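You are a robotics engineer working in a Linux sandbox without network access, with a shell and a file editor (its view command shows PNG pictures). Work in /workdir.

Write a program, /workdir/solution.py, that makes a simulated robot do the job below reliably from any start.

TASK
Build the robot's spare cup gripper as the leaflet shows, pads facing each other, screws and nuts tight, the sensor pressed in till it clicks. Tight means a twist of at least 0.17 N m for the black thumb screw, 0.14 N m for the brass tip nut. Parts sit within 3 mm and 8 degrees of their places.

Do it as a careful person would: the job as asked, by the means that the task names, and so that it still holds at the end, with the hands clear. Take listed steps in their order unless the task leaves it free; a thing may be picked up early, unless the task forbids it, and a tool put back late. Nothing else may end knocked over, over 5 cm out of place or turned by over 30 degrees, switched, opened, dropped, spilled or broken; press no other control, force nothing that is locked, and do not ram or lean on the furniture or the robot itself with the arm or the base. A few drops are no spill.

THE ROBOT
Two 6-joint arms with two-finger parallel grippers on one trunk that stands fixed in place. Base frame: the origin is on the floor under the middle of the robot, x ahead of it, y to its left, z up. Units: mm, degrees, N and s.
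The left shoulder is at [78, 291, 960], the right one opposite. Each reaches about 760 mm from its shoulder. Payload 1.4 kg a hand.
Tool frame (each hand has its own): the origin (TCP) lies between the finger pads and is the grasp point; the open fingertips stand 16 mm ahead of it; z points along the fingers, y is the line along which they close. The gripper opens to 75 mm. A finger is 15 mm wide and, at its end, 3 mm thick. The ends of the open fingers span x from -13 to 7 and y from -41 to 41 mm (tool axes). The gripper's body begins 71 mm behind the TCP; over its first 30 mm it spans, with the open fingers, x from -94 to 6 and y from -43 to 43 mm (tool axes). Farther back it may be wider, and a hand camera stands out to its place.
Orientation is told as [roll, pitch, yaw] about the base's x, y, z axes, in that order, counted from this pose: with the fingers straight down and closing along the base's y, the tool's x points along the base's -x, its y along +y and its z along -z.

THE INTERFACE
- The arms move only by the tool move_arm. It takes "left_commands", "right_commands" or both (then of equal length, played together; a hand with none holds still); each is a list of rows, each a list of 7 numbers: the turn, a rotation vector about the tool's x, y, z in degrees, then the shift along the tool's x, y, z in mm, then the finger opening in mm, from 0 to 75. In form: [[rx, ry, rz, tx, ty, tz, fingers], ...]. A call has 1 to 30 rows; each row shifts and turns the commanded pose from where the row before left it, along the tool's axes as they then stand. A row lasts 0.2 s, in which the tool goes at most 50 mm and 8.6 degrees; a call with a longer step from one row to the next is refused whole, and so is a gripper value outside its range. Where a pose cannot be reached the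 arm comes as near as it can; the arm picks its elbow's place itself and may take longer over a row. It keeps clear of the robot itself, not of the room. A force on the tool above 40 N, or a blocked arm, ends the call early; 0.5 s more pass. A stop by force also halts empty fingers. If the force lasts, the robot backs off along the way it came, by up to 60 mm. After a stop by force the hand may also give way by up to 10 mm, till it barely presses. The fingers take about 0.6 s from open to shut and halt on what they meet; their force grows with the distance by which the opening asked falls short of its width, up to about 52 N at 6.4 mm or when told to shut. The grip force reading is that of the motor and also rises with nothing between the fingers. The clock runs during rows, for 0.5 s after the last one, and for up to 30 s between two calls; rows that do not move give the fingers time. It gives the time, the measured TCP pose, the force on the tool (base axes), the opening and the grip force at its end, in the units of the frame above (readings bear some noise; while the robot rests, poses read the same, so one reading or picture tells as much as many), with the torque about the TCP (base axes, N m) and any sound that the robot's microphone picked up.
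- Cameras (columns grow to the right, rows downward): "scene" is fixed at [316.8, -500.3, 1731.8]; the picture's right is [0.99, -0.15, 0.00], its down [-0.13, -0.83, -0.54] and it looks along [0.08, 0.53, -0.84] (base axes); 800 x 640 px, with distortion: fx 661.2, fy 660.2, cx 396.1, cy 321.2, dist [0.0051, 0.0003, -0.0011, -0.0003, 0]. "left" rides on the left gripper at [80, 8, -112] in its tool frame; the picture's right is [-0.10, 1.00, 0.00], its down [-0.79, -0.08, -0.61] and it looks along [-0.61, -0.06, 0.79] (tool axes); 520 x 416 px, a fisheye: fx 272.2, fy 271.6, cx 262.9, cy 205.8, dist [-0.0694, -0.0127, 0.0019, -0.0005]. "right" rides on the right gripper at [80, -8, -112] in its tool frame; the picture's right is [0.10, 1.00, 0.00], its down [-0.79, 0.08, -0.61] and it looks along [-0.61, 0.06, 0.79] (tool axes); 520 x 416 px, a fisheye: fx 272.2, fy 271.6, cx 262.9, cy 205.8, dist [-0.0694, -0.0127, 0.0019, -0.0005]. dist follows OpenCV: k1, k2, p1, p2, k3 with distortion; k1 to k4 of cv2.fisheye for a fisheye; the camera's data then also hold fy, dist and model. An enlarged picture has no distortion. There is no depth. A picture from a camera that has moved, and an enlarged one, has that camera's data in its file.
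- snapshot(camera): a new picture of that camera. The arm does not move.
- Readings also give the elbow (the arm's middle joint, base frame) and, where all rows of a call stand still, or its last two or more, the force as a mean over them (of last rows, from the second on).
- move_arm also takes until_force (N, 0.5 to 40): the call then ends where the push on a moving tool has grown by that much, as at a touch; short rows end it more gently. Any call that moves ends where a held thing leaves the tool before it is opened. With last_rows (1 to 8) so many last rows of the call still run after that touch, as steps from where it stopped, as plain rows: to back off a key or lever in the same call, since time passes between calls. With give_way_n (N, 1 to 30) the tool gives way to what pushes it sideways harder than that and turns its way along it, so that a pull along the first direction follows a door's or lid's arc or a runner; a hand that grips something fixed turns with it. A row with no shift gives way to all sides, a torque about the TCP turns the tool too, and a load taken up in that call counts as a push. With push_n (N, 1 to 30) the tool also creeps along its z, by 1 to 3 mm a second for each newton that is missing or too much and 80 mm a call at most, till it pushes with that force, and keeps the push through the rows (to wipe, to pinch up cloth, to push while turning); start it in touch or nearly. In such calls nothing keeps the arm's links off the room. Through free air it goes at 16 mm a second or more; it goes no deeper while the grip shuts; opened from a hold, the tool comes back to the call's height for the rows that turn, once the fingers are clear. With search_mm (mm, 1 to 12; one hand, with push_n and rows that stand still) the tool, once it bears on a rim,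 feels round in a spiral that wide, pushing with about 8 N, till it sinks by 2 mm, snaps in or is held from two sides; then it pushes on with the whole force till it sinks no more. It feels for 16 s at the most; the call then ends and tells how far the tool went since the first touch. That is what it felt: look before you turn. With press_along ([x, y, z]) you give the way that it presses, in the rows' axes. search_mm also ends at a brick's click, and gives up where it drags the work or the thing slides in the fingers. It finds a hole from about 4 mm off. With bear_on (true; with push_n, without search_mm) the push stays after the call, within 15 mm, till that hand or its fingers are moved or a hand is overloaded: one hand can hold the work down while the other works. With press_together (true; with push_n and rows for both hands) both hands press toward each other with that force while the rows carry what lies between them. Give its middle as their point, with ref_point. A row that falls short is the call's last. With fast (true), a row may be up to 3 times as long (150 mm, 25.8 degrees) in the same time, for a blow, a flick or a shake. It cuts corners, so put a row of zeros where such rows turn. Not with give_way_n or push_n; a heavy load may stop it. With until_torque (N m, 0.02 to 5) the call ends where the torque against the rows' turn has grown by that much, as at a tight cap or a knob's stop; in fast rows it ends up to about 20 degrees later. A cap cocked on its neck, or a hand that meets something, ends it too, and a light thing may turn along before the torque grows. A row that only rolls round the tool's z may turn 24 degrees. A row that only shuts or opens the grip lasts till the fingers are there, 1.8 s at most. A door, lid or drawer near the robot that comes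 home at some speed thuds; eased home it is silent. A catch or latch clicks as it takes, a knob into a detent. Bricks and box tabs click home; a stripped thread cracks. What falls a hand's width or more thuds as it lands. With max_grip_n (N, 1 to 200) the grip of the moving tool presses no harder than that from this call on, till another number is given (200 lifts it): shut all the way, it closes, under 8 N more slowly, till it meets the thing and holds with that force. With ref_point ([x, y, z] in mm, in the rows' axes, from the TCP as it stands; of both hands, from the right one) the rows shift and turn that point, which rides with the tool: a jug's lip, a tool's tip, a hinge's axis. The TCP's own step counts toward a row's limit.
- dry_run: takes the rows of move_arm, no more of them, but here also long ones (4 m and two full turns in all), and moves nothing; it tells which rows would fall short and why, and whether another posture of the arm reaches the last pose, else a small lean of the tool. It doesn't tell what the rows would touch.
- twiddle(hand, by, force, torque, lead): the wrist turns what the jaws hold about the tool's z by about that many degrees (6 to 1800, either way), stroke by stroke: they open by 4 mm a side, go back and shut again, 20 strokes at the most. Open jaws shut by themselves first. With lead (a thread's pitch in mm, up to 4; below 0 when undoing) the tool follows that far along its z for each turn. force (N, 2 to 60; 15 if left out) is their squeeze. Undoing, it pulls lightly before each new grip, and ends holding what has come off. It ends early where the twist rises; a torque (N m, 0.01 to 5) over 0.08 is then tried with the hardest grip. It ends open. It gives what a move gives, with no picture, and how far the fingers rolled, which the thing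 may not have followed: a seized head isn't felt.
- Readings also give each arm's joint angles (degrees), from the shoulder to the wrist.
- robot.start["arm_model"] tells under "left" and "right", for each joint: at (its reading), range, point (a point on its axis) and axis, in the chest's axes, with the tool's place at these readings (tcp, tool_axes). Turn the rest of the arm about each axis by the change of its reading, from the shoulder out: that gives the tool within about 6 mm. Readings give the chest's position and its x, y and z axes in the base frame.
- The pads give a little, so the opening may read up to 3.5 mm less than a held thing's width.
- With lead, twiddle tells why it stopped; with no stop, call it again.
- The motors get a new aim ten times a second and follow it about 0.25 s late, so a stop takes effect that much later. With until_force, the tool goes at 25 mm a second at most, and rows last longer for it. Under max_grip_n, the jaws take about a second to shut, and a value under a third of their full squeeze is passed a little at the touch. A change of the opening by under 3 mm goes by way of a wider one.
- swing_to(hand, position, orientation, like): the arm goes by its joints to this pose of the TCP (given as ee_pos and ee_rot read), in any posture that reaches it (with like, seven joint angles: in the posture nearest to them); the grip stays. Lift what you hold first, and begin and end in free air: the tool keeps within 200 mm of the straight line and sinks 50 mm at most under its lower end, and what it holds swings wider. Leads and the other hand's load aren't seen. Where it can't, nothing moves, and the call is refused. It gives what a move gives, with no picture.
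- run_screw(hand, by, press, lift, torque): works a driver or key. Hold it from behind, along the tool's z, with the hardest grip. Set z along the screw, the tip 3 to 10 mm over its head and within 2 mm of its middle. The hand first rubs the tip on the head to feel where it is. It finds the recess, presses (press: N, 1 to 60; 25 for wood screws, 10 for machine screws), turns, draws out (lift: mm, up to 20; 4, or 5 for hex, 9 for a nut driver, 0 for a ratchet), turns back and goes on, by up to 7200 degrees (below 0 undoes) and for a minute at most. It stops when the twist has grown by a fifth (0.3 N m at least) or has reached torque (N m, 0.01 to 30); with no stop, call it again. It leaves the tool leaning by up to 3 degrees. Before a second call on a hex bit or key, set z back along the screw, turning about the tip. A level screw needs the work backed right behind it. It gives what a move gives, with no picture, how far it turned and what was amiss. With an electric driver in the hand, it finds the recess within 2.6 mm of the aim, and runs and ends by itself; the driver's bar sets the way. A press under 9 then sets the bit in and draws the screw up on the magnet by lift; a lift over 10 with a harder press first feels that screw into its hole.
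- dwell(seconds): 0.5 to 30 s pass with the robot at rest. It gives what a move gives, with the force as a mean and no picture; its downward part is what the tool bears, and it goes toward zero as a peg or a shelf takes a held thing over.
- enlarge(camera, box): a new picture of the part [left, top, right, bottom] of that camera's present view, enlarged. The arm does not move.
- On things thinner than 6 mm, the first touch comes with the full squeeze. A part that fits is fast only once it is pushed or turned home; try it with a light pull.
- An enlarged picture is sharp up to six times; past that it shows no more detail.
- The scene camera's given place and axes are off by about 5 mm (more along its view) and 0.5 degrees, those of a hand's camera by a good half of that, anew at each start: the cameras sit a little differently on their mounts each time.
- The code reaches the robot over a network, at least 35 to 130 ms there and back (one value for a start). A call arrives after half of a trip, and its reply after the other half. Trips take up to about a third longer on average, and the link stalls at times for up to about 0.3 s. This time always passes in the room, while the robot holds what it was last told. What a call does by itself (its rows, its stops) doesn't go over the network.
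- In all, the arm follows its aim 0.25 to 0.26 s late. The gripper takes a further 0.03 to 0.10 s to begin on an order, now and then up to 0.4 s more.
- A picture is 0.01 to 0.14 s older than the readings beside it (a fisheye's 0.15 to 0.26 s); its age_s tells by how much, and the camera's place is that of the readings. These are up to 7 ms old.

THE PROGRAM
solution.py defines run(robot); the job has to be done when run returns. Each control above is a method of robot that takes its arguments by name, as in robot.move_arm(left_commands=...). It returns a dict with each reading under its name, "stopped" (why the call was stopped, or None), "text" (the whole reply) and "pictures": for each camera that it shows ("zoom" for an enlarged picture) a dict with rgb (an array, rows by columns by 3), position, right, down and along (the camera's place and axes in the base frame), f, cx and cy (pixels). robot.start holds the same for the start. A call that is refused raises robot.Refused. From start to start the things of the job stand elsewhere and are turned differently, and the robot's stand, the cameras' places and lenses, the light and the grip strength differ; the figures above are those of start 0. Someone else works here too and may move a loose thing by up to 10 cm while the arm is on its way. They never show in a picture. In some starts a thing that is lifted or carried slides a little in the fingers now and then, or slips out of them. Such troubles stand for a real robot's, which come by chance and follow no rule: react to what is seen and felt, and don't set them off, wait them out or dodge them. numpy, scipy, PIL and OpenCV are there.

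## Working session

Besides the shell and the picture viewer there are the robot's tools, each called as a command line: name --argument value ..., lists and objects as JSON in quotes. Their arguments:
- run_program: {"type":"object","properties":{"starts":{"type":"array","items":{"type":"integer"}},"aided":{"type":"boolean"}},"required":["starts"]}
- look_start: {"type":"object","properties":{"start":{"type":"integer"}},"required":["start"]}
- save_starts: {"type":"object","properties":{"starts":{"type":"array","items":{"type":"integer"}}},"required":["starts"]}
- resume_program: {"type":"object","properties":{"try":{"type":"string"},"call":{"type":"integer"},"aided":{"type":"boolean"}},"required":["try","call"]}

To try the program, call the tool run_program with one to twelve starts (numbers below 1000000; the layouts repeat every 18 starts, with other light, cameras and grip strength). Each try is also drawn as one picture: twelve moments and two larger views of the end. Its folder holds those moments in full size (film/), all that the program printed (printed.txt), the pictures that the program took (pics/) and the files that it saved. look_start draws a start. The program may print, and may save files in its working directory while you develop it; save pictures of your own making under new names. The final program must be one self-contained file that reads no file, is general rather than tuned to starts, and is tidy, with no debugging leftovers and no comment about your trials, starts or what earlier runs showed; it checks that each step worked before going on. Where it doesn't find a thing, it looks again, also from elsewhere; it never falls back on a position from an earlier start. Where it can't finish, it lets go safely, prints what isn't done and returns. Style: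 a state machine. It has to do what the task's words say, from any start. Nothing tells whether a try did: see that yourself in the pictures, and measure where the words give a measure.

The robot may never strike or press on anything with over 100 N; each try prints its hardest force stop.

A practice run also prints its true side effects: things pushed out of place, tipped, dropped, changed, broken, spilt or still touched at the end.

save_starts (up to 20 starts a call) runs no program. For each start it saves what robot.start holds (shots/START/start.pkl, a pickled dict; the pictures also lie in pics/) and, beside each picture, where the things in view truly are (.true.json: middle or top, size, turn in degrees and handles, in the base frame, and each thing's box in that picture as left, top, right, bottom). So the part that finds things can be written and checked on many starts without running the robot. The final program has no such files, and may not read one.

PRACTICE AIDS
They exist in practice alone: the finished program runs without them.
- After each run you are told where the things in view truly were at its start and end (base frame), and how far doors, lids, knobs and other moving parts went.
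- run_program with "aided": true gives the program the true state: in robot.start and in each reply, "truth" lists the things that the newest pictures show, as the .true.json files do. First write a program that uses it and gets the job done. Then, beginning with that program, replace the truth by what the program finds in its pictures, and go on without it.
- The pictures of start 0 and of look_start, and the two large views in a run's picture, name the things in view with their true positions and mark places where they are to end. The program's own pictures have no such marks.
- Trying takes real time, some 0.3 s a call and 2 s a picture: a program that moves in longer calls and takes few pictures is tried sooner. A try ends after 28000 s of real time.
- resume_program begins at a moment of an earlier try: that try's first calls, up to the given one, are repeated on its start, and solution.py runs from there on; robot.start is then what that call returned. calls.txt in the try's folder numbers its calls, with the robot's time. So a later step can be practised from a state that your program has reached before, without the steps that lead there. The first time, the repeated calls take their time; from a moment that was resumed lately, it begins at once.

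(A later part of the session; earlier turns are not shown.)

run_program --starts '[144,145,146,147,149,151,153,154,156,158,159,160]'

```text
start 144: the program ran to its end; ended at 1913 s after 1166 calls; force stops 0; side effects: none; picture: runs/038_start144/film.png
truly, at the start (base frame, mm): brass pinion middle [582.0, 383.0, 745.0], turned 159.0 degrees; blue cover middle [380.0, 412.0, 755.0], turned -108.0 degrees; jaw rack middle [506.0, 322.0, 786.0], turned -5.0 degrees; steel dowel middle [345.0, -47.0, 759.0], turned -90.0 degrees; white finger middle [602.0, -27.0, 768.0], turned -149.0 degrees; orange pad middle [590.0, -313.0, 762.0], turned 102.0 degrees; grey tip plate middle [343.0, 100.0, 744.0], turned -174.0 degrees; jaw rack middle [589.0, 526.0, 786.0], turned 101.0 degrees; steel dowel middle [344.0, -97.0, 759.0], turned -90.0 degrees; white finger middle [579.0, -192.0, 768.0], turned -102.0 degrees; orange pad middle [515.0, -313.0, 762.0], turned 151.0 degrees; grey tip plate middle [387.0, 27.0, 744.0], turned -143.0 degrees; cup sensor middle [587.0, 118.0, 750.0], turned -161.0 degrees; black thumb screw middle [589.0, 227.0, 758.0], turned 81.0 degrees; brass tip nut middle [573.0, -100.0, 747.0], turned -66.0 degrees; black thumb screw middle [472.0, -29.0, 758.0], turned 167.0 degrees
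truly, at the end (base frame, mm): brass pinion middle [480.0, 150.0, 805.0], turned -180.0 degrees; blue cover middle [480.0, 150.0, 813.0], turned 90.0 degrees; jaw rack middle [475.0, 128.0, 846.0], turned -91.0 degrees; steel dowel middle [497.0, 236.0, 813.0], turned -59.0 degrees; white finger middle [480.0, 204.0, 846.0], turned 89.0 degrees; orange pad middle [480.0, 111.0, 850.0], turned -91.0 degrees; grey tip plate middle [481.0, 202.0, 878.0], turned 89.0 degrees; jaw rack middle [485.0, 171.0, 846.0], turned 90.0 degrees; steel dowel middle [463.0, 64.0, 813.0], turned -124.0 degrees; white finger middle [480.0, 96.0, 846.0], turned -91.0 degrees; orange pad middle [479.0, 189.0, 850.0], turned 89.0 degrees; grey tip plate middle [480.0, 97.0, 878.0], turned -91.0 degrees; cup sensor middle [480.0, 150.0, 820.0], turned 155.0 degrees; black thumb screw middle [480.0, 252.0, 820.0], turned -70.0 degrees; brass tip nut middle [480.0, 92.0, 890.0], turned -81.0 degrees; black thumb screw middle [480.0, 48.0, 820.0], turned 80.0 degrees
seated 17 real 2041 cpu 189

start 145: the program ran to its end; ended at 909 s after 552 calls; force stops 0; side effects: none; picture: runs/038_start145/film.png
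truly, at the start (base frame, mm): brass pinion middle [460.0, 443.0, 745.0], turned 81.0 degrees; blue cover middle [345.0, 411.0, 755.0], turned -93.0 degrees; jaw rack middle [593.0, 238.0, 786.0], turned -165.0 degrees; steel dowel middle [334.0, 27.0, 759.0], turned -90.0 degrees; white finger middle [453.0, 350.0, 768.0], turned 175.0 degrees; orange pad middle [505.0, -134.0, 762.0], turned 155.0 degrees; grey tip plate middle [505.0, 470.0, 744.0], turned -117.0 degrees; jaw rack middle [356.0, 181.0, 786.0], turned -178.0 degrees; steel dowel middle [334.0, -23.0, 759.0], turned -90.0 degrees; white finger middle [558.0, -218.0, 768.0], turned 82.0 degrees; orange pad middle [419.0, -228.0, 762.0], turned 96.0 degrees; grey tip plate middle [558.0, -45.0, 744.0], turned 155.0 degrees; cup sensor middle [462.0, -280.0, 750.0], turned -56.0 degrees; black thumb screw middle [491.0, -75.0, 758.0], turned -46.0 degrees; brass tip nut middle [470.0, 28.0, 747.0], turned 33.0 degrees; black thumb screw middle [355.0, 133.0, 758.0], turned -96.0 degrees
truly, at the end (base frame, mm): brass pinion middle [480.0, 200.0, 805.0], turned 90.0 degrees; blue cover middle [480.0, 199.0, 813.0], turned -91.0 degrees; jaw rack middle [485.0, 222.0, 846.0], turned 90.0 degrees; white finger middle [453.0, 350.0, 768.0], turned 175.0 degrees; orange pad middle [505.0, -134.0, 762.0], turned 155.0 degrees; grey tip plate middle [505.0, 470.0, 744.0], turned -117.0 degrees; jaw rack middle [475.0, 178.0, 846.0], turned -90.0 degrees; steel dowel middle [463.0, 114.0, 813.0], turned -102.0 degrees; white finger middle [558.0, -218.0, 768.0], turned 82.0 degrees; orange pad middle [419.0, -228.0, 762.0], turned 96.0 degrees; grey tip plate middle [558.0, -45.0, 744.0], turned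 155.0 degrees; cup sensor middle [462.0, -280.0, 750.0], turned -56.0 degrees; black thumb screw middle [491.0, -75.0, 758.0], turned -46.0 degrees; brass tip nut middle [470.0, 28.0, 747.0], turned 33.0 degrees; black thumb screw middle [355.0, 133.0, 758.0], turned -96.0 degrees; brass tip nut middle [580.0, 29.0, 747.0], turned -92.0 degrees
seated 5 real 998 cpu 91

start 146: the program ran to its end; ended at 1872 s after 1265 calls; force stops 0; side effects: none; picture: runs/038_start146/film.png
truly, at the start (base frame, mm): brass pinion middle [458.0, 36.0, 745.0], turned -81.0 degrees; blue cover middle [347.0, 199.0, 755.0], turned -93.0 degrees; jaw rack middle [450.0, 146.0, 786.0], turned -19.0 degrees; steel dowel middle [379.0, -346.0, 759.0], turned -89.0 degrees; white finger middle [538.0, -400.0, 768.0], turned 123.0 degrees; orange pad middle [590.0, -277.0, 762.0], turned -109.0 degrees; grey tip plate middle [562.0, 101.0, 744.0], turned 94.0 degrees; jaw rack middle [653.0, 196.0, 786.0], turned 165.0 degrees; steel dowel middle [380.0, -396.0, 759.0], turned -89.0 degrees; white finger middle [391.0, -224.0, 768.0], turned 179.0 degrees; orange pad middle [617.0, -217.0, 762.0], turned -60.0 degrees; grey tip plate middle [382.0, 38.0, 744.0], turned 142.0 degrees; cup sensor middle [530.0, -305.0, 750.0], turned 153.0 degrees; black thumb screw middle [517.0, -415.0, 758.0], turned -157.0 degrees; brass tip nut middle [525.0, -464.0, 747.0], turned 2.0 degrees; black thumb screw middle [571.0, -96.0, 758.0], turned 166.0 degrees
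truly, at the end (base frame, mm): brass pinion middle [480.0, -100.0, 805.0], turned -89.0 degrees; blue cover middle [480.0, -99.0, 813.0], turned -90.0 degrees; jaw rack middle [485.0, -78.0, 846.0], turned 89.0 degrees; steel dowel middle [497.0, -14.0, 813.0], turned 89.0 degrees; white finger middle [480.0, -46.0, 846.0], turned 89.0 degrees; orange pad middle [481.0, -140.0, 850.0], turned -91.0 degrees; grey tip plate middle [480.0, -47.0, 878.0], turned 89.0 degrees; jaw rack middle [475.0, -123.0, 846.0], turned -90.0 degrees; steel dowel middle [463.0, -186.0, 813.0], turned -150.0 degrees; white finger middle [480.0, -155.0, 846.0], turned -91.0 degrees; orange pad middle [480.0, -60.0, 850.0], turned 89.0 degrees; grey tip plate middle [480.0, -153.0, 878.0], turned -91.0 degrees; cup sensor middle [480.0, -99.0, 820.0], turned -160.0 degrees; black thumb screw middle [480.0, 2.0, 820.0], turned 83.0 degrees; brass tip nut middle [480.0, -158.0, 890.0], turned 7.0 degrees; black thumb screw middle [480.0, -202.0, 820.0], turned 88.0 degrees
seated 17 real 2051 cpu 190

start 147: the program ran to its end; ended at 2380 s after 1626 calls; force stops 1, the hardest at 42 N; side effects: none; picture: runs/038_start147/film.png
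truly, at the start (base frame, mm): brass pinion middle [587.0, -91.0, 745.0], turned -15.0 degrees; blue cover middle [681.0, 322.0, 755.0], turned -143.0 degrees; jaw rack middle [732.0, 49.0, 786.0], turned 117.0 degrees; steel dowel middle [305.0, -38.0, 759.0], turned -132.0 degrees; white finger middle [671.0, 158.0, 768.0], turned 168.0 degrees; orange pad middle [350.0, 39.0, 762.0], turned 167.0 degrees; grey tip plate middle [406.0, 23.0, 744.0], turned -180.0 degrees; jaw rack middle [575.0, 194.0, 786.0], turned 148.0 degrees; steel dowel middle [271.0, -74.0, 759.0], turned -132.0 degrees; white finger middle [420.0, -236.0, 768.0], turned -67.0 degrees; orange pad middle [436.0, -104.0, 762.0], turned -38.0 degrees; grey tip plate middle [537.0, -122.0, 744.0], turned -13.0 degrees; cup sensor middle [402.0, -153.0, 750.0], turned -36.0 degrees; black thumb screw middle [495.0, 125.0, 758.0], turned -146.0 degrees; brass tip nut middle [433.0, -315.0, 747.0], turned -44.0 degrees; black thumb screw middle [466.0, -145.0, 758.0], turned 87.0 degrees
truly, at the end (base frame, mm): blue cover middle [552.0, 14.0, 813.0], turned 45.0 degrees; steel dowel middle [479.0, -34.0, 813.0], turned -35.0 degrees; white finger middle [590.0, 53.0, 846.0], turned 45.0 degrees; orange pad middle [523.0, -14.0, 850.0], turned -135.0 degrees; grey tip plate middle [514.0, -24.0, 878.0], turned -135.0 degrees; jaw rack middle [570.0, 26.0, 846.0], turned 44.0 degrees; steel dowel middle [624.0, 63.0, 813.0], turned -124.0 degrees; white finger middle [513.0, -25.0, 846.0], turned -135.0 degrees; orange pad middle [580.0, 42.0, 850.0], turned 45.0 degrees; grey tip plate middle [589.0, 52.0, 878.0], turned 45.0 degrees; cup sensor middle [552.0, 14.0, 820.0], turned -37.0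 degrees; black thumb screw middle [624.0, 86.0, 820.0], turned 159.0 degrees; brass tip nut middle [511.0, -27.0, 890.0], turned -42.0 degrees; black thumb screw middle [479.0, -58.0, 820.0], turned 108.0 degrees; brass tip nut middle [592.0, 55.0, 890.0], turned -59.0 degrees; parts block middle [260.0, -132.0, 748.0], turned -132.0 degrees
seated 17 real 2700 cpu 235

start 149: the program ran to its end; ended at 1912 s after 1220 calls; force stops 0; side effects: none; picture: runs/038_start149/film.png
truly, at the start (base frame, mm): brass pinion middle [450.0, 341.0, 745.0], turned 179.0 degrees; blue cover middle [365.0, 403.0, 755.0], turned -91.0 degrees; jaw rack middle [619.0, 160.0, 786.0], turned -174.0 degrees; steel dowel middle [360.0, -90.0, 759.0], turned -90.0 degrees; white finger middle [455.0, -352.0, 768.0], turned 17.0 degrees; orange pad middle [323.0, -397.0, 762.0], turned 121.0 degrees; grey tip plate middle [329.0, 17.0, 744.0], turned -131.0 degrees; jaw rack middle [573.0, 280.0, 786.0], turned 97.0 degrees; steel dowel middle [360.0, -140.0, 759.0], turned -90.0 degrees; white finger middle [611.0, -230.0, 768.0], turned -18.0 degrees; orange pad middle [569.0, -76.0, 762.0], turned 166.0 degrees; grey tip plate middle [431.0, -30.0, 744.0], turned 145.0 degrees; cup sensor middle [560.0, -199.0, 750.0], turned -134.0 degrees; black thumb screw middle [490.0, -156.0, 758.0], turned -19.0 degrees; brass tip nut middle [642.0, -285.0, 747.0], turned 64.0 degrees; black thumb screw middle [356.0, 110.0, 758.0], turned 85.0 degrees
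truly, at the end (base frame, mm): brass pinion middle [480.0, 100.0, 805.0], turned 180.0 degrees; blue cover middle [480.0, 100.0, 813.0], turned 90.0 degrees; jaw rack middle [476.0, 82.0, 846.0], turned -90.0 degrees; white finger middle [479.0, 154.0, 846.0], turned 91.0 degrees; orange pad middle [323.0, -397.0, 762.0], turned 121.0 degrees; grey tip plate middle [329.0, 17.0, 744.0], turned -131.0 degrees; jaw rack middle [485.0, 122.0, 846.0], turned 91.0 degrees; steel dowel middle [463.0, 14.0, 813.0], turned -57.0 degrees; white finger middle [480.0, 50.0, 846.0], turned -90.0 degrees; orange pad middle [481.0, 64.0, 850.0], turned -90.0 degrees; grey tip plate middle [431.0, -30.0, 744.0], turned 145.0 degrees; cup sensor middle [480.0, 100.0, 820.0], turned -116.0 degrees; black thumb screw middle [480.0, -2.0, 820.0], turned 24.0 degrees; brass tip nut middle [642.0, -285.0, 747.0], turned 64.0 degrees; black thumb screw middle [480.0, 202.0, 820.0], turned 133.0 degrees; brass tip nut middle [378.0, -383.0, 747.0], turned -72.0 degrees
seated 12 real 1844 cpu 164

start 151: the program ran to its end; ended at 1699 s after 1120 calls; force stops 0; side effects: none; picture: runs/038_start151/film.png
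truly, at the start (base frame, mm): brass pinion middle [479.0, 339.0, 745.0], turned -66.0 degrees; blue cover middle [353.0, 314.0, 755.0], turned -84.0 degrees; jaw rack middle [489.0, 198.0, 786.0], turned 82.0 degrees; white finger middle [578.0, -24.0, 768.0], turned -80.0 degrees; orange pad middle [392.0, -500.0, 762.0], turned 104.0 degrees; grey tip plate middle [353.0, 148.0, 744.0], turned -169.0 degrees; jaw rack middle [374.0, 77.0, 786.0], turned 33.0 degrees; steel dowel middle [340.0, -232.0, 759.0], turned -93.0 degrees; white finger middle [589.0, -198.0, 768.0], turned 91.0 degrees; orange pad middle [471.0, -173.0, 762.0], turned -167.0 degrees; grey tip plate middle [517.0, -133.0, 744.0], turned 159.0 degrees; cup sensor middle [472.0, -320.0, 750.0], turned -126.0 degrees; black thumb screw middle [536.0, -274.0, 758.0], turned -19.0 degrees; brass tip nut middle [599.0, -328.0, 747.0], turned 2.0 degrees; black thumb screw middle [598.0, -140.0, 758.0], turned -173.0 degrees; brass tip nut middle [522.0, -488.0, 747.0], turned 93.0 degrees
truly, at the end (base frame, mm): brass pinion middle [480.0, 0.0, 805.0], turned -90.0 degrees; blue cover middle [480.0, 0.0, 813.0], turned -90.0 degrees; jaw rack middle [485.0, 23.0, 846.0], turned 89.0 degrees; white finger middle [480.0, -54.0, 846.0], turned -90.0 degrees; orange pad middle [480.0, -40.0, 850.0], turned -90.0 degrees; grey tip plate middle [480.0, 53.0, 878.0], turned 89.0 degrees; jaw rack middle [475.0, -22.0, 846.0], turned -90.0 degrees; steel dowel middle [463.0, -86.0, 813.0], turned -180.0 degrees; white finger middle [480.0, 55.0, 846.0], turned 89.0 degrees; orange pad middle [479.0, 40.0, 850.0], turned 89.0 degrees; grey tip plate middle [480.0, -53.0, 878.0], turned -90.0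 degrees; cup sensor middle [480.0, 0.0, 820.0], turned -63.0 degrees; black thumb screw middle [480.0, -102.0, 820.0], turned -1.0 degrees; brass tip nut middle [480.0, 58.0, 890.0], turned 26.0 degrees; black thumb screw middle [480.0, 102.0, 820.0], turned 141.0 degrees; brass tip nut middle [480.0, -58.0, 890.0], turned 127.0 degrees
seated 17 real 1919 cpu 177

start 153: the program ran to its end; ended at 1977 s after 1340 calls; force stops 0; side effects: none; picture: runs/038_start153/film.png
truly, at the start (base frame, mm): brass pinion middle [422.0, 52.0, 745.0], turned 18.0 degrees; blue cover middle [434.0, 460.0, 755.0], turned -93.0 degrees; jaw rack middle [600.0, 372.0, 786.0], turned -132.0 degrees; steel dowel middle [436.0, -69.0, 759.0], turned -89.0 degrees; white finger middle [692.0, -129.0, 768.0], turned -100.0 degrees; orange pad middle [400.0, 168.0, 762.0], turned 91.0 degrees; grey tip plate middle [418.0, 263.0, 744.0], turned -135.0 degrees; jaw rack middle [637.0, 508.0, 786.0], turned 157.0 degrees; steel dowel middle [436.0, -119.0, 759.0], turned -89.0 degrees; white finger middle [607.0, -182.0, 768.0], turned 168.0 degrees; orange pad middle [568.0, -179.0, 747.0], turned -103.0 degrees; grey tip plate middle [615.0, -50.0, 744.0], turned 100.0 degrees; cup sensor middle [468.0, 12.0, 750.0], turned -179.0 degrees; black thumb screw middle [677.0, -314.0, 758.0], turned -157.0 degrees; brass tip nut middle [487.0, -337.0, 747.0], turned 151.0 degrees; black thumb screw middle [400.0, -247.0, 758.0], turned 84.0 degrees
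truly, at the end (base frame, mm): brass pinion middle [530.0, 150.0, 805.0], turned 0.0 degrees; blue cover middle [530.0, 150.0, 813.0], turned 90.0 degrees; jaw rack middle [526.0, 127.0, 846.0], turned -90.0 degrees; steel dowel middle [513.0, 64.0, 813.0], turned -12.0 degrees; white finger middle [530.0, 204.0, 846.0], turned 90.0 degrees; orange pad middle [530.0, 189.0, 850.0], turned 90.0 degrees; grey tip plate middle [530.0, 96.0, 878.0], turned -90.0 degrees; jaw rack middle [535.0, 171.0, 846.0], turned 90.0 degrees; steel dowel middle [547.0, 236.0, 813.0], turned -101.0 degrees; white finger middle [531.0, 95.0, 846.0], turned -90.0 degrees; orange pad middle [531.0, 109.0, 850.0], turned -90.0 degrees; grey tip plate middle [530.0, 202.0, 878.0], turned 90.0 degrees; cup sensor middle [530.0, 150.0, 820.0], turned 165.0 degrees; black thumb screw middle [530.0, 252.0, 820.0], turned 76.0 degrees; brass tip nut middle [530.0, 207.0, 890.0], turned -167.0 degrees; black thumb screw middle [530.0, 48.0, 820.0], turned 53.0 degrees
seated 17 real 2138 cpu 191

start 154: the program ran to its end; ended at 1854 s after 1223 calls; force stops 0; side effects: none; picture: runs/038_start154/film.png
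truly, at the start (base frame, mm): brass pinion middle [480.0, 108.0, 745.0], turned 166.0 degrees; blue cover middle [375.0, 10.0, 755.0], turned -93.0 degrees; jaw rack middle [501.0, -15.0, 786.0], turned -99.0 degrees; steel dowel middle [343.0, -381.0, 759.0], turned -81.0 degrees; white finger middle [352.0, -301.0, 768.0], turned -29.0 degrees; orange pad middle [517.0, -682.0, 762.0], turned 24.0 degrees; grey tip plate middle [365.0, -245.0, 744.0], turned -92.0 degrees; jaw rack middle [642.0, 168.0, 786.0], turned -98.0 degrees; steel dowel middle [351.0, -430.0, 759.0], turned -81.0 degrees; white finger middle [411.0, -707.0, 768.0], turned -1.0 degrees; orange pad middle [605.0, -537.0, 762.0], turned -118.0 degrees; grey tip plate middle [586.0, -149.0, 744.0], turned 178.0 degrees; cup sensor middle [590.0, -251.0, 750.0], turned 69.0 degrees; black thumb screw middle [328.0, -180.0, 758.0], turned 103.0 degrees; brass tip nut middle [530.0, -545.0, 747.0], turned -9.0 degrees; black thumb screw middle [515.0, -427.0, 758.0], turned -95.0 degrees
truly, at the end (base frame, mm): blue cover middle [480.0, -200.0, 813.0], turned -90.0 degrees; jaw rack middle [475.0, -222.0, 846.0], turned -90.0 degrees; steel dowel middle [497.0, -114.0, 813.0], turned 78.0 degrees; white finger middle [479.0, -254.0, 846.0], turned -91.0 degrees; orange pad middle [480.0, -239.0, 850.0], turned -91.0 degrees; grey tip plate middle [479.0, -253.0, 878.0], turned -91.0 degrees; jaw rack middle [485.0, -177.0, 846.0], turned 89.0 degrees; steel dowel middle [463.0, -286.0, 813.0], turned -149.0 degrees; white finger middle [480.0, -145.0, 846.0], turned 89.0 degrees; orange pad middle [480.0, -159.0, 850.0], turned 89.0 degrees; grey tip plate middle [480.0, -147.0, 878.0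], turned 90.0 degrees; cup sensor middle [480.0, -200.0, 820.0], turned 10.0 degrees; black thumb screw middle [480.0, -302.0, 820.0], turned -40.0 degrees; brass tip nut middle [480.0, -142.0, 890.0], turned -33.0 degrees; black thumb screw middle [480.0, -98.0, 820.0], turned -125.0 degrees; brass tip nut middle [480.0, -258.0, 890.0], turned -77.0 degrees
seated 17 real 2067 cpu 201

start 156: the program ran to its end; ended at 1774 s after 1160 calls; force stops 0; side effects: none; picture: runs/038_start156/film.png
truly, at the start (base frame, mm): brass pinion middle [501.0, 431.0, 745.0], turned -17.0 degrees; blue cover middle [340.0, 327.0, 755.0], turned -93.0 degrees; jaw rack middle [509.0, 287.0, 786.0], turned -177.0 degrees; steel dowel middle [342.0, -111.0, 759.0], turned -85.0 degrees; white finger middle [495.0, -285.0, 768.0], turned -72.0 degrees; orange pad middle [564.0, -15.0, 762.0], turned 109.0 degrees; grey tip plate middle [635.0, -59.0, 744.0], turned -69.0 degrees; jaw rack middle [504.0, 546.0, 786.0], turned 176.0 degrees; steel dowel middle [346.0, -161.0, 759.0], turned -85.0 degrees; white finger middle [502.0, -422.0, 768.0], turned -85.0 degrees; orange pad middle [373.0, -407.0, 762.0], turned -42.0 degrees; grey tip plate middle [415.0, -36.0, 744.0], turned 171.0 degrees; cup sensor middle [384.0, 56.0, 750.0], turned 61.0 degrees; black thumb screw middle [486.0, -85.0, 758.0], turned 31.0 degrees; brass tip nut middle [652.0, -224.0, 747.0], turned 109.0 degrees; black thumb screw middle [553.0, -179.0, 758.0], turned -15.0 degrees
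truly, at the end (base frame, mm): brass pinion middle [480.0, 100.0, 805.0], turned 0.0 degrees; blue cover middle [480.0, 100.0, 813.0], turned 90.0 degrees; jaw rack middle [485.0, 123.0, 846.0], turned 89.0 degrees; white finger middle [480.0, 46.0, 846.0], turned -90.0 degrees; orange pad middle [479.0, 61.0, 850.0], turned -90.0 degrees; grey tip plate middle [480.0, 48.0, 878.0], turned -90.0 degrees; jaw rack middle [475.0, 79.0, 846.0], turned -90.0 degrees; white finger middle [480.0, 155.0, 846.0], turned 89.0 degrees; orange pad middle [480.0, 140.0, 850.0], turned 89.0 degrees; grey tip plate middle [480.0, 154.0, 878.0], turned 86.0 degrees; cup sensor middle [480.0, 100.0, 820.0], turned -154.0 degrees; black thumb screw middle [480.0, -2.0, 820.0], turned 1.0 degrees; brass tip nut middle [480.0, 158.0, 890.0], turned -82.0 degrees; black thumb screw middle [480.0, 202.0, 820.0], turned -133.0 degrees; brass tip nut middle [480.0, 43.0, 890.0], turned -166.0 degrees; plate rest middle [341.0, 327.0, 746.0], turned -93.0 degrees
seated 17 real 1995 cpu 187

start 158: the program ran to its end; ended at 1656 s after 1112 calls; force stops 0; side effects: none; picture: runs/038_start158/film.png
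truly, at the start (base frame, mm): brass pinion middle [375.0, 558.0, 745.0], turned 25.0 degrees; blue cover middle [40.0, 576.0, 755.0], turned -51.0 degrees; jaw rack middle [152.0, 675.0, 786.0], turned -91.0 degrees; steel dowel middle [326.0, 227.0, 759.0], turned -41.0 degrees; white finger middle [200.0, 363.0, 768.0], turned 106.0 degrees; orange pad middle [569.0, 255.0, 762.0], turned 23.0 degrees; grey tip plate middle [499.0, 416.0, 744.0], turned 36.0 degrees; jaw rack middle [345.0, 603.0, 786.0], turned 45.0 degrees; steel dowel middle [364.0, 194.0, 759.0], turned -41.0 degrees; white finger middle [495.0, 259.0, 768.0], turned -36.0 degrees; orange pad middle [598.0, 210.0, 762.0], turned -143.0 degrees; grey tip plate middle [263.0, 336.0, 744.0], turned 22.0 degrees; cup sensor middle [559.0, 403.0, 750.0], turned 53.0 degrees; black thumb screw middle [585.0, 320.0, 758.0], turned -54.0 degrees; brass tip nut middle [484.0, 361.0, 747.0], turned -48.0 degrees; black thumb screw middle [651.0, 338.0, 758.0], turned 101.0 degrees
truly, at the end (base frame, mm): brass pinion middle [305.0, 445.0, 805.0], turned 45.0 degrees; blue cover middle [304.0, 445.0, 813.0], turned 135.0 degrees; jaw rack middle [317.0, 426.0, 846.0], turned -46.0 degrees; steel dowel middle [353.0, 373.0, 813.0], turned -120.0 degrees; white finger middle [266.0, 484.0, 846.0], turned 134.0 degrees; orange pad middle [333.0, 416.0, 850.0], turned -46.0 degrees; grey tip plate middle [343.0, 407.0, 878.0], turned -46.0 degrees; jaw rack middle [292.0, 465.0, 846.0], turned 135.0 degrees; white finger middle [344.0, 406.0, 846.0], turned -46.0 degrees; orange pad middle [276.0, 473.0, 850.0], turned 134.0 degrees; grey tip plate middle [267.0, 483.0, 878.0], turned 134.0 degrees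; cup sensor middle [304.0, 445.0, 820.0], turned 83.0 degrees; black thumb screw middle [376.0, 373.0, 820.0], turned -39.0 degrees; brass tip nut middle [264.0, 486.0, 890.0], turned -52.0 degrees; black thumb screw middle [232.0, 518.0, 820.0], turned -165.0 degrees; brass tip nut middle [346.0, 403.0, 890.0], turned 32.0 degrees
seated 17 real 2012 cpu 190

start 159: the program ran to its end; ended at 1952 s after 1271 calls; force stops 0; side effects: none; picture: runs/038_start159/film.png
truly, at the start (base frame, mm): brass pinion middle [567.0, 134.0, 745.0], turned 22.0 degrees; blue cover middle [391.0, 436.0, 755.0], turned -109.0 degrees; jaw rack middle [547.0, 352.0, 786.0], turned 49.0 degrees; steel dowel middle [349.0, -12.0, 759.0], turned -80.0 degrees; white finger middle [466.0, -362.0, 768.0], turned 146.0 degrees; orange pad middle [616.0, 84.0, 762.0], turned 75.0 degrees; grey tip plate middle [571.0, -24.0, 744.0], turned 22.0 degrees; jaw rack middle [598.0, 503.0, 786.0], turned 154.0 degrees; steel dowel middle [358.0, -62.0, 759.0], turned -80.0 degrees; white finger middle [516.0, -99.0, 768.0], turned -148.0 degrees; orange pad middle [570.0, 34.0, 762.0], turned -165.0 degrees; grey tip plate middle [344.0, 155.0, 744.0], turned 39.0 degrees; cup sensor middle [375.0, 66.0, 750.0], turned -147.0 degrees; black thumb screw middle [317.0, 280.0, 758.0], turned -70.0 degrees; brass tip nut middle [491.0, -281.0, 747.0], turned -138.0 degrees; black thumb screw middle [368.0, 255.0, 758.0], turned 47.0 degrees
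truly, at the end (base frame, mm): blue cover middle [480.0, 151.0, 813.0], turned 90.0 degrees; jaw rack middle [485.0, 174.0, 846.0], turned 89.0 degrees; steel dowel middle [497.0, 237.0, 813.0], turned 11.0 degrees; white finger middle [480.0, 205.0, 846.0], turned 89.0 degrees; orange pad middle [479.0, 191.0, 850.0], turned 89.0 degrees; grey tip plate middle [480.0, 97.0, 878.0], turned -91.0 degrees; jaw rack middle [475.0, 128.0, 846.0], turned -90.0 degrees; steel dowel middle [463.0, 64.0, 813.0], turned -55.0 degrees; white finger middle [480.0, 96.0, 846.0], turned -91.0 degrees; orange pad middle [481.0, 111.0, 850.0], turned -91.0 degrees; grey tip plate middle [480.0, 204.0, 878.0], turned 89.0 degrees; cup sensor middle [480.0, 151.0, 820.0], turned -161.0 degrees; black thumb screw middle [480.0, 252.0, 820.0], turned -56.0 degrees; brass tip nut middle [480.0, 92.0, 890.0], turned -138.0 degrees; black thumb screw middle [480.0, 48.0, 820.0], turned 0.0 degrees; brass tip nut middle [480.0, 209.0, 890.0], turned 109.0 degrees
seated 17 real 2097 cpu 197

start 160: the program ran to its end; ended at 753 s after 583 calls; force stops 0; side effects: none; picture: runs/038_start160/film.png
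truly, at the start (base frame, mm): brass pinion middle [550.0, 159.0, 745.0], turned 81.0 degrees; blue cover middle [673.0, 280.0, 755.0], turned -135.0 degrees; jaw rack middle [716.0, 185.0, 786.0], turned -139.0 degrees; steel dowel middle [332.0, -35.0, 759.0], turned -135.0 degrees; white finger middle [440.0, -328.0, 768.0], turned 143.0 degrees; orange pad middle [531.0, -251.0, 762.0], turned -151.0 degrees; grey tip plate middle [380.0, 87.0, 744.0], turned -20.0 degrees; jaw rack middle [730.0, -30.0, 786.0], turned -117.0 degrees; steel dowel middle [297.0, -71.0, 759.0], turned -135.0 degrees; white finger middle [445.0, -171.0, 768.0], turned -153.0 degrees; orange pad middle [477.0, 92.0, 762.0], turned -8.0 degrees; grey tip plate middle [401.0, -11.0, 744.0], turned 96.0 degrees; cup sensor middle [490.0, -111.0, 750.0], turned 174.0 degrees; black thumb screw middle [698.0, 90.0, 758.0], turned 161.0 degrees; brass tip nut middle [313.0, 27.0, 747.0], turned -9.0 degrees; black thumb screw middle [633.0, -99.0, 758.0], turned -111.0 degrees
truly, at the end (base frame, mm): brass pinion middle [552.0, 14.0, 805.0], turned 45.0 degrees; blue cover middle [552.0, 14.0, 813.0], turned 45.0 degrees; jaw rack middle [535.0, 4.0, 846.0], turned -135.0 degrees; steel dowel middle [479.0, -34.0, 813.0], turned 180.0 degrees; white finger middle [440.0, -328.0, 768.0], turned 143.0 degrees; orange pad middle [531.0, -251.0, 762.0], turned -151.0 degrees; grey tip plate middle [380.0, 87.0, 744.0], turned -20.0 degrees; jaw rack middle [572.0, 27.0, 846.0], turned 45.0 degrees; steel dowel middle [624.0, 63.0, 813.0], turned -122.0 degrees; white finger middle [445.0, -171.0, 768.0], turned -153.0 degrees; orange pad middle [477.0, 92.0, 762.0], turned -8.0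 degrees; grey tip plate middle [401.0, -11.0, 744.0], turned 96.0 degrees; cup sensor middle [490.0, -111.0, 750.0], turned 174.0 degrees; black thumb screw middle [698.0, 90.0, 758.0], turned 161.0 degrees; brass tip nut middle [313.0, 27.0, 747.0], turned -9.0 degrees; black thumb screw middle [479.0, -58.0, 820.0], turned -124.0 degrees
seated 7 real 1052 cpu 122
```

```bash
cd /workdir && python dev/summ.py 038 2>&1 | cut -c1-260 | head -150
```

```text
== 144 L0 1166@1912.8 | 41 pinion l20 | 86 rack l20 +1 | 129 rack l30 | 162 dowel l0 | 191 dowel l10 | 225 cover l20 | 264 screw l20 w24 | 404 screw l20 !!408 thumb screw is not where it was seen!! | 413 *screw l25/21 | 435 screw l-39/30 w24 | 556 sensor l20 |
== 145 L1 552@908.9 | 35 pinion l0 | 89 rack l10 +1 | 133 rack l20 | 168 dowel l1 | 200 dowel l10 | 230 cover l0 !!244 left arm was stopped on its way:  held thing left tool; comm!! !!272 right hand's camera could not be calibrated!! !!319 no cover is in sight
== 146 L2 1265@1872.0 | 33 pinion l35 | 81 rack l31 +1 | 123 *rack l30 | 143 rack r25 +3 | 235 dowel r0 +2 | 293 dowel r-20 | 334 cover r30 | 379 screw r25 w24 | 506 *screw r40/-40 | 533 screw r9/-60 w24 | 660 sensor r20 | 697 finger r20 ?0.69[2.1, 0.1, 0.1] |
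== 147 L3 1626@2380.3 | 43 pinion r30 | 93 rack l35 | 149 **rack l55 | 179 rack r30 +1 | 223 dowel r0 | 254 dowel l45 | 303 *cover l40 | 325 cover r30 +3 | 402 screw r20 w15 | 503 screw l40 w50 | 672 sensor l30 | 712 finger r25 c8 ?0.75[4.9, -0.1, -0.0] | 773 
== 149 L5 1220@1912.3 | 104 pinion l10 +1 | 158 rack l20 | 195 rack l35 | 233 dowel l0 | 268 dowel r30 | 298 cover l20 | 345 screw l0 ?0.66[-0.8, 0.5, -2.3] w21 | 459 screw r25 !!463 thumb screw is not where it was seen!! | 499 screw r-36/35 w22 | 620 sensor r
== 151 L7 1120@1698.8 | 64 pinion l25 | 123 rack l20 +1 | 166 rack r30 +5 | 253 dowel r0 | 280 dowel l35 | 309 cover l30 | 358 screw r20 w19 | 464 screw r35 w22 | 568 sensor r25 | 601 finger r40 | 633 finger l50 +1 | 682 pad r30 +1 | 721 *pad r11 | 741 pad l31
== 153 L9 1340@1977.5 | 110 pinion l20 | 149 rack l30 | 180 rack l45 | 215 dowel l35 | 242 dowel l35 | 274 cover l35 | 323 screw r40 w29 | 457 *screw r45/-24 | 493 screw l9/-60 ?0.62[0.1, 0.6, -2.2] w28 | 612 sensor l25 | 643 *finger r30 | 663 finger l30 c5 | 
== 154 L10 1223@1854.4 | 42 *plate r20 | 82 pinion r35 | 116 rack r25 +1 | 158 *rack l40 | 201 rack r30 +1 | 247 dowel r0 | 285 dowel r-10 | 322 cover r20 | 372 screw r0 w27 | 506 screw r20 w25 | 624 sensor r30 | 656 finger r20 | 686 finger r25 c6 | 736 **pad 
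== 156 L12 1160@1774.3 | 39 pinion l10 | 85 rack l10 | 119 *rack l10 | 140 rack l25 | 174 dowel l-10 | 208 dowel r30 | 257 cover l20 | 315 screw r25 w22 | 424 screw r55 w22 | 539 sensor l10 !!551 sensor slipped out of jaws!! | 558 sensor l10 | 586 finger r35 |
== 158 L14 1112@1656.0 | 47 pinion l0 | 93 rack l0 | 129 rack l-10 | 157 dowel l0 | 187 dowel l0 +1 | 231 cover l0 | 277 screw l20 w17 | 364 screw l35 !!367 thumb screw is not where it was seen!! | 376 screw l19/-50 w19 | 473 sensor l20 | 505 finger l10 | 538 
== 159 L15 1271@1951.6 | 40 **pad l30 | 77 pinion l20 | 107 rack l20 | 139 *rack l30 | 158 rack l20 <167 thud> !!167 left arm was stopped on its way:  held thing left tool; comm!! | 175 rack l20 | 211 dowel l0 | 244 dowel l0 | 276 cover l20 | 327 screw l0 w22 
== 160 L16 583@728.2 | 89 pinion l35 | 123 rack l55 | 153 **rack r60 | 170 **rack r59 !!173 jaw rack is not where it was seen!! | 182 *rack r-10 | 204 rack l45 | 240 dowel r30 | 276 dowel l50 | 309 *cover l45 | 329 cover r35 | 382 screw r35 <392 thud> !!392 ri
```

```bash
cd /workdir && wc -l src/*.py && cat src/mb_job.py
```

```text
   119 src/m1_geom.py
   136 src/m2_kin.py
   192 src/m3_shapes.py
   327 src/m4_parts.py
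   228 src/m5_vision.py
   282 src/m6_arm.py
   341 src/m7_cell.py
   161 src/m8_finder.py
   234 src/m9_plan.py
   416 src/ma_skills.py
   234 src/mb_job.py
  2670 total
from ma_skills import *


# ----------------------------------------------------------------------------
# The job as a state machine: each state returns the next one
# ----------------------------------------------------------------------------

class Job:
    PATIENCE = 10

    def __init__(self, robot):
        self.cell = Cell(robot)
        self.steps = leaflet_steps()
        self.seats = [seat for step in self.steps for seat in step]
        self.untrued = list(self.steps[-1])
        self.handling = self.winding = None
        self.setbacks = self.relays = 0

    def run(self, state=None):
        state = state or self.locate
        while state:
            try:
                state = self.enter(state)
            except (Setback, self.cell.robot.Refused) as trouble:
                print("Setback:", trouble)
                log("SETBACK", trouble)
                self.setbacks += 1
                state = self.recover if self.setbacks < self.PATIENCE + 3 else None
        self.report()

    def enter(self, state):
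        return state()

    def report(self):
        missing = ["%s not %s" % (seat.kind.name, "fastened" if seat.part else "in place")
                   for seat in self.seats if not (seat.part and seat.fastened)]
        print("Not done: " + ", ".join(missing) if missing else "The gripper is built.")

    def open_steps(self):
        return [free for step in self.steps if (free := [seat for seat in step if not seat.part])]

    def progress(self):
        self.setbacks = self.relays = 0
        for arm in self.cell.arms:
            arm.failures = []

    # Finding things

    def locate(self):
        """Find the housing and the leaflet, moving the arms out of the scene camera's way as needed."""
        cell = self.cell
        for heading in (-45, -100, -15):
            for arm in cell.arms:
                arm.parked[0] = heading
                cell.park(arm)
            if cell.find_housing():
                break
        else:
            raise Setback("the housing is not to be seen")
        for arm in cell.arms:
            arm.parked = cell.parking(arm)
            cell.park(arm)
        cell.find_leaflet()
        return self.take_stock

    def take_stock(self):
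        """Look for the parts that are unaccounted for, with the scene camera."""
        cell = self.cell
        for arm in cell.arms:
            cell.park(arm)
        if "board" not in cell.fixtures:
            survey(cell, cell.scene_view, cell.area(-560, 560), [BOARD, COVER])
        kinds = cell.wanted()
        for x in (-380, 0, 380):
            survey(cell, cell.scene_view, cell.area(x - 200, x + 200), kinds)
        cell.prune()
        return self.look_closer if cell.wanted() else self.choose

    def look_closer(self):
        """Look for them with the hands' cameras."""
        cell = self.cell
        for x, y in grid((0, -200, 200, -400, 400), (-90, 90)):
            spot = apply(cell.housing, (x, y, -HOUSING_HEIGHT))
            if cell.wanted() and (arm := cell.look_down_on(spot)):
                survey(cell, arm.view, spot + grid((-130, 130), (-130, 130), (0,)), cell.wanted())
                cell.prune()
        return self.choose

    def choose(self):
        cell, open_steps = self.cell, self.open_steps()
        log('stock', [(p.kind.name, p.frame[:2, 3].round(), int(tilt_of(p.frame)), round(p.score, 2)) for p in cell.loose()])
        if self.setbacks >= self.PATIENCE or self.relays >= self.PATIENCE:
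            return self.finish
        if any(seat.part and not seat.fastened for seat in self.seats):
            return self.tighten
        if not open_steps:
            return self.true_up if self.untrued else self.finish
        if not self.handling:
            foresee(cell, open_steps)
        seats = open_steps[0]
        if not cell.loose(seats[0].kind):
            raise Setback("no %s is in sight" % seats[0].kind.name)
        move = plan_ahead(cell, open_steps[1:]) or plan(cell, seats)
        if move is None:
            cell.parts = [part for part in cell.parts if part not in cell.loose(seats[0].kind)]
            raise Setback("no arm can bring the %s to its seat" % seats[0].kind.name)
        log('PLAN', move.part.kind.name, move.arm.side, 'cost %.1f' % move.cost, 'lean', [round(np.sign(-(f @ move.hold.tool)[2, 0]) * (180 - tilt_of(f @ move.hold.tool))) for f in (move.start, move.end)], 'seat' if move.seat else 'rough' if move.hold.rough else 'relay')
        cell.calibrate(move.arm)
        self.handling = Handling(cell, move)
        return self.pick

    # Fitting one part

    def pick(self):
        self.handling.pick()
        return self.offer if self.handling.seat else self.relay

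    def relay(self):
        self.relays += 1
        self.handling.set_down(self.handling.move.end)
        return self.take_stock if self.cell.lacking(self.handling.kind) > 0 else self.choose

    def offer(self):
        self.handling.offer()
        return self.push_home

    def push_home(self):
        self.handling.push_home()
        return self.let_go

    def let_go(self):
        self.handling.release()
        return self.inspect

    def inspect(self):
        """See that the part has stayed in its seat, and all the way down."""
        cell, handling = self.cell, self.handling
        part, seat = handling.part, handling.seat
        found = cell.sight_seated(handling.arm, seat, part)
        if found.score < 0.4 or found.count < 25:
            found = max(found, cell.sight_seated(cell.look_at(handling.arm, seat), seat, part), key=Fit.evidence)
        height = (apply(found.frame, handling.sole()) - apply(seat.frame(cell.housing), handling.sole()))[:, 2].max()
        log('SEATED', part.kind.name, round(found.score, 2), step_of(inv(seat.home(cell.housing)) @ found.frame), found.count)
        if found.score < 0.3:
            cell.parts.remove(part)
            raise Setback("the %s has not stayed in its seat" % part.kind.name)
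        part.frame = found.frame
        home = cell.clicked if part.kind is SENSOR else height < seat.rest * (part.kind in THREADED) + 1.8 + 0.4 * handling.retakes
        if not home:
            return self.retake
        part.seat, seat.part, seat.fastened = seat, part, part.kind not in THREADED
        if part.kind is not RACK:
            part.frame = shifted(seat.frame(cell.housing), UP * height * (part.kind in THREADED))
        self.progress()
        return self.choose

    def retake(self):
        if not self.handling.retake() or self.handling.retakes > 2:
            raise Setback("the %s does not go home" % self.handling.kind.name)
        return self.push_home

    def wind_on(self, seat):
        """Bring a hand over a screw or nut."""
        strokes = plan_strokes(self.cell, seat)
        if strokes is None:
            raise Setback("no arm can turn the %s" % seat.kind.name)
        log('STROKES', strokes[0].side, 180 - tilt_of(strokes[2]), strokes[3])
        self.cell.calibrate(strokes[0])
        self.winding = Winding(self.cell, seat, *strokes)
        self.winding.hover()
        return self.winding

    def tighten(self):
        seat = next(seat for seat in self.seats if seat.part and not seat.fastened)
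        winding = self.wind_on(seat)
        winding.descend()
        tight = winding.wind()
        winding.withdraw()
        winding.sight()
        self.winding = None
        if not tight or winding.height() > 2.2:
            raise Setback("the %s is not tight" % seat.kind.name)
        seat.fastened = True
        self.progress()
        return self.choose

    def true_up(self):
        """Leave a rack, with all that it carries, where the leaflet shows it."""
        seat = self.untrued[0]
        winding = self.wind_on(seat)
        for leeway in (1.2, 1.3, 1.5, 1.8, 2.0):
            log('NOTE rack astray %.1f' % rack_astray(self.cell, winding.arm, seat, 60))
            if abs(rack_astray(self.cell, winding.arm, seat, 60)) < leeway:
                break
            winding.centre()
            winding.withdraw()
            winding.sight()
        self.winding = None
        self.untrued.remove(seat)
        return self.choose

    # Setbacks, and the end

    def recover(self):
        """Free the hand, whatever went wrong, and see what lies where now."""
        cell, handling, winding, self.winding = self.cell, self.handling, self.winding, None
        if cell.housing is None:
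            return self.locate
        if cell.working:
            cell.working.failures.append(cell.working.tool())
        if winding:
            winding.withdraw()
        if handling and handling.arm.held:
            if handling.holding():
                return self.put_back
            handling.give_up_part()
        cell.prune()
        return self.take_stock if cell.wanted() else self.choose

    def put_back(self):
        handling = self.handling
        if not handling.draw_out():
            handling.arm.relax()
            return self.let_go
        handling.set_down(handling.move.start)
        return self.take_stock if self.cell.wanted() else self.choose

    def finish(self):
        for arm in self.cell.arms:
            self.cell.park(arm)


def run(robot):
    Job(robot).run()
```

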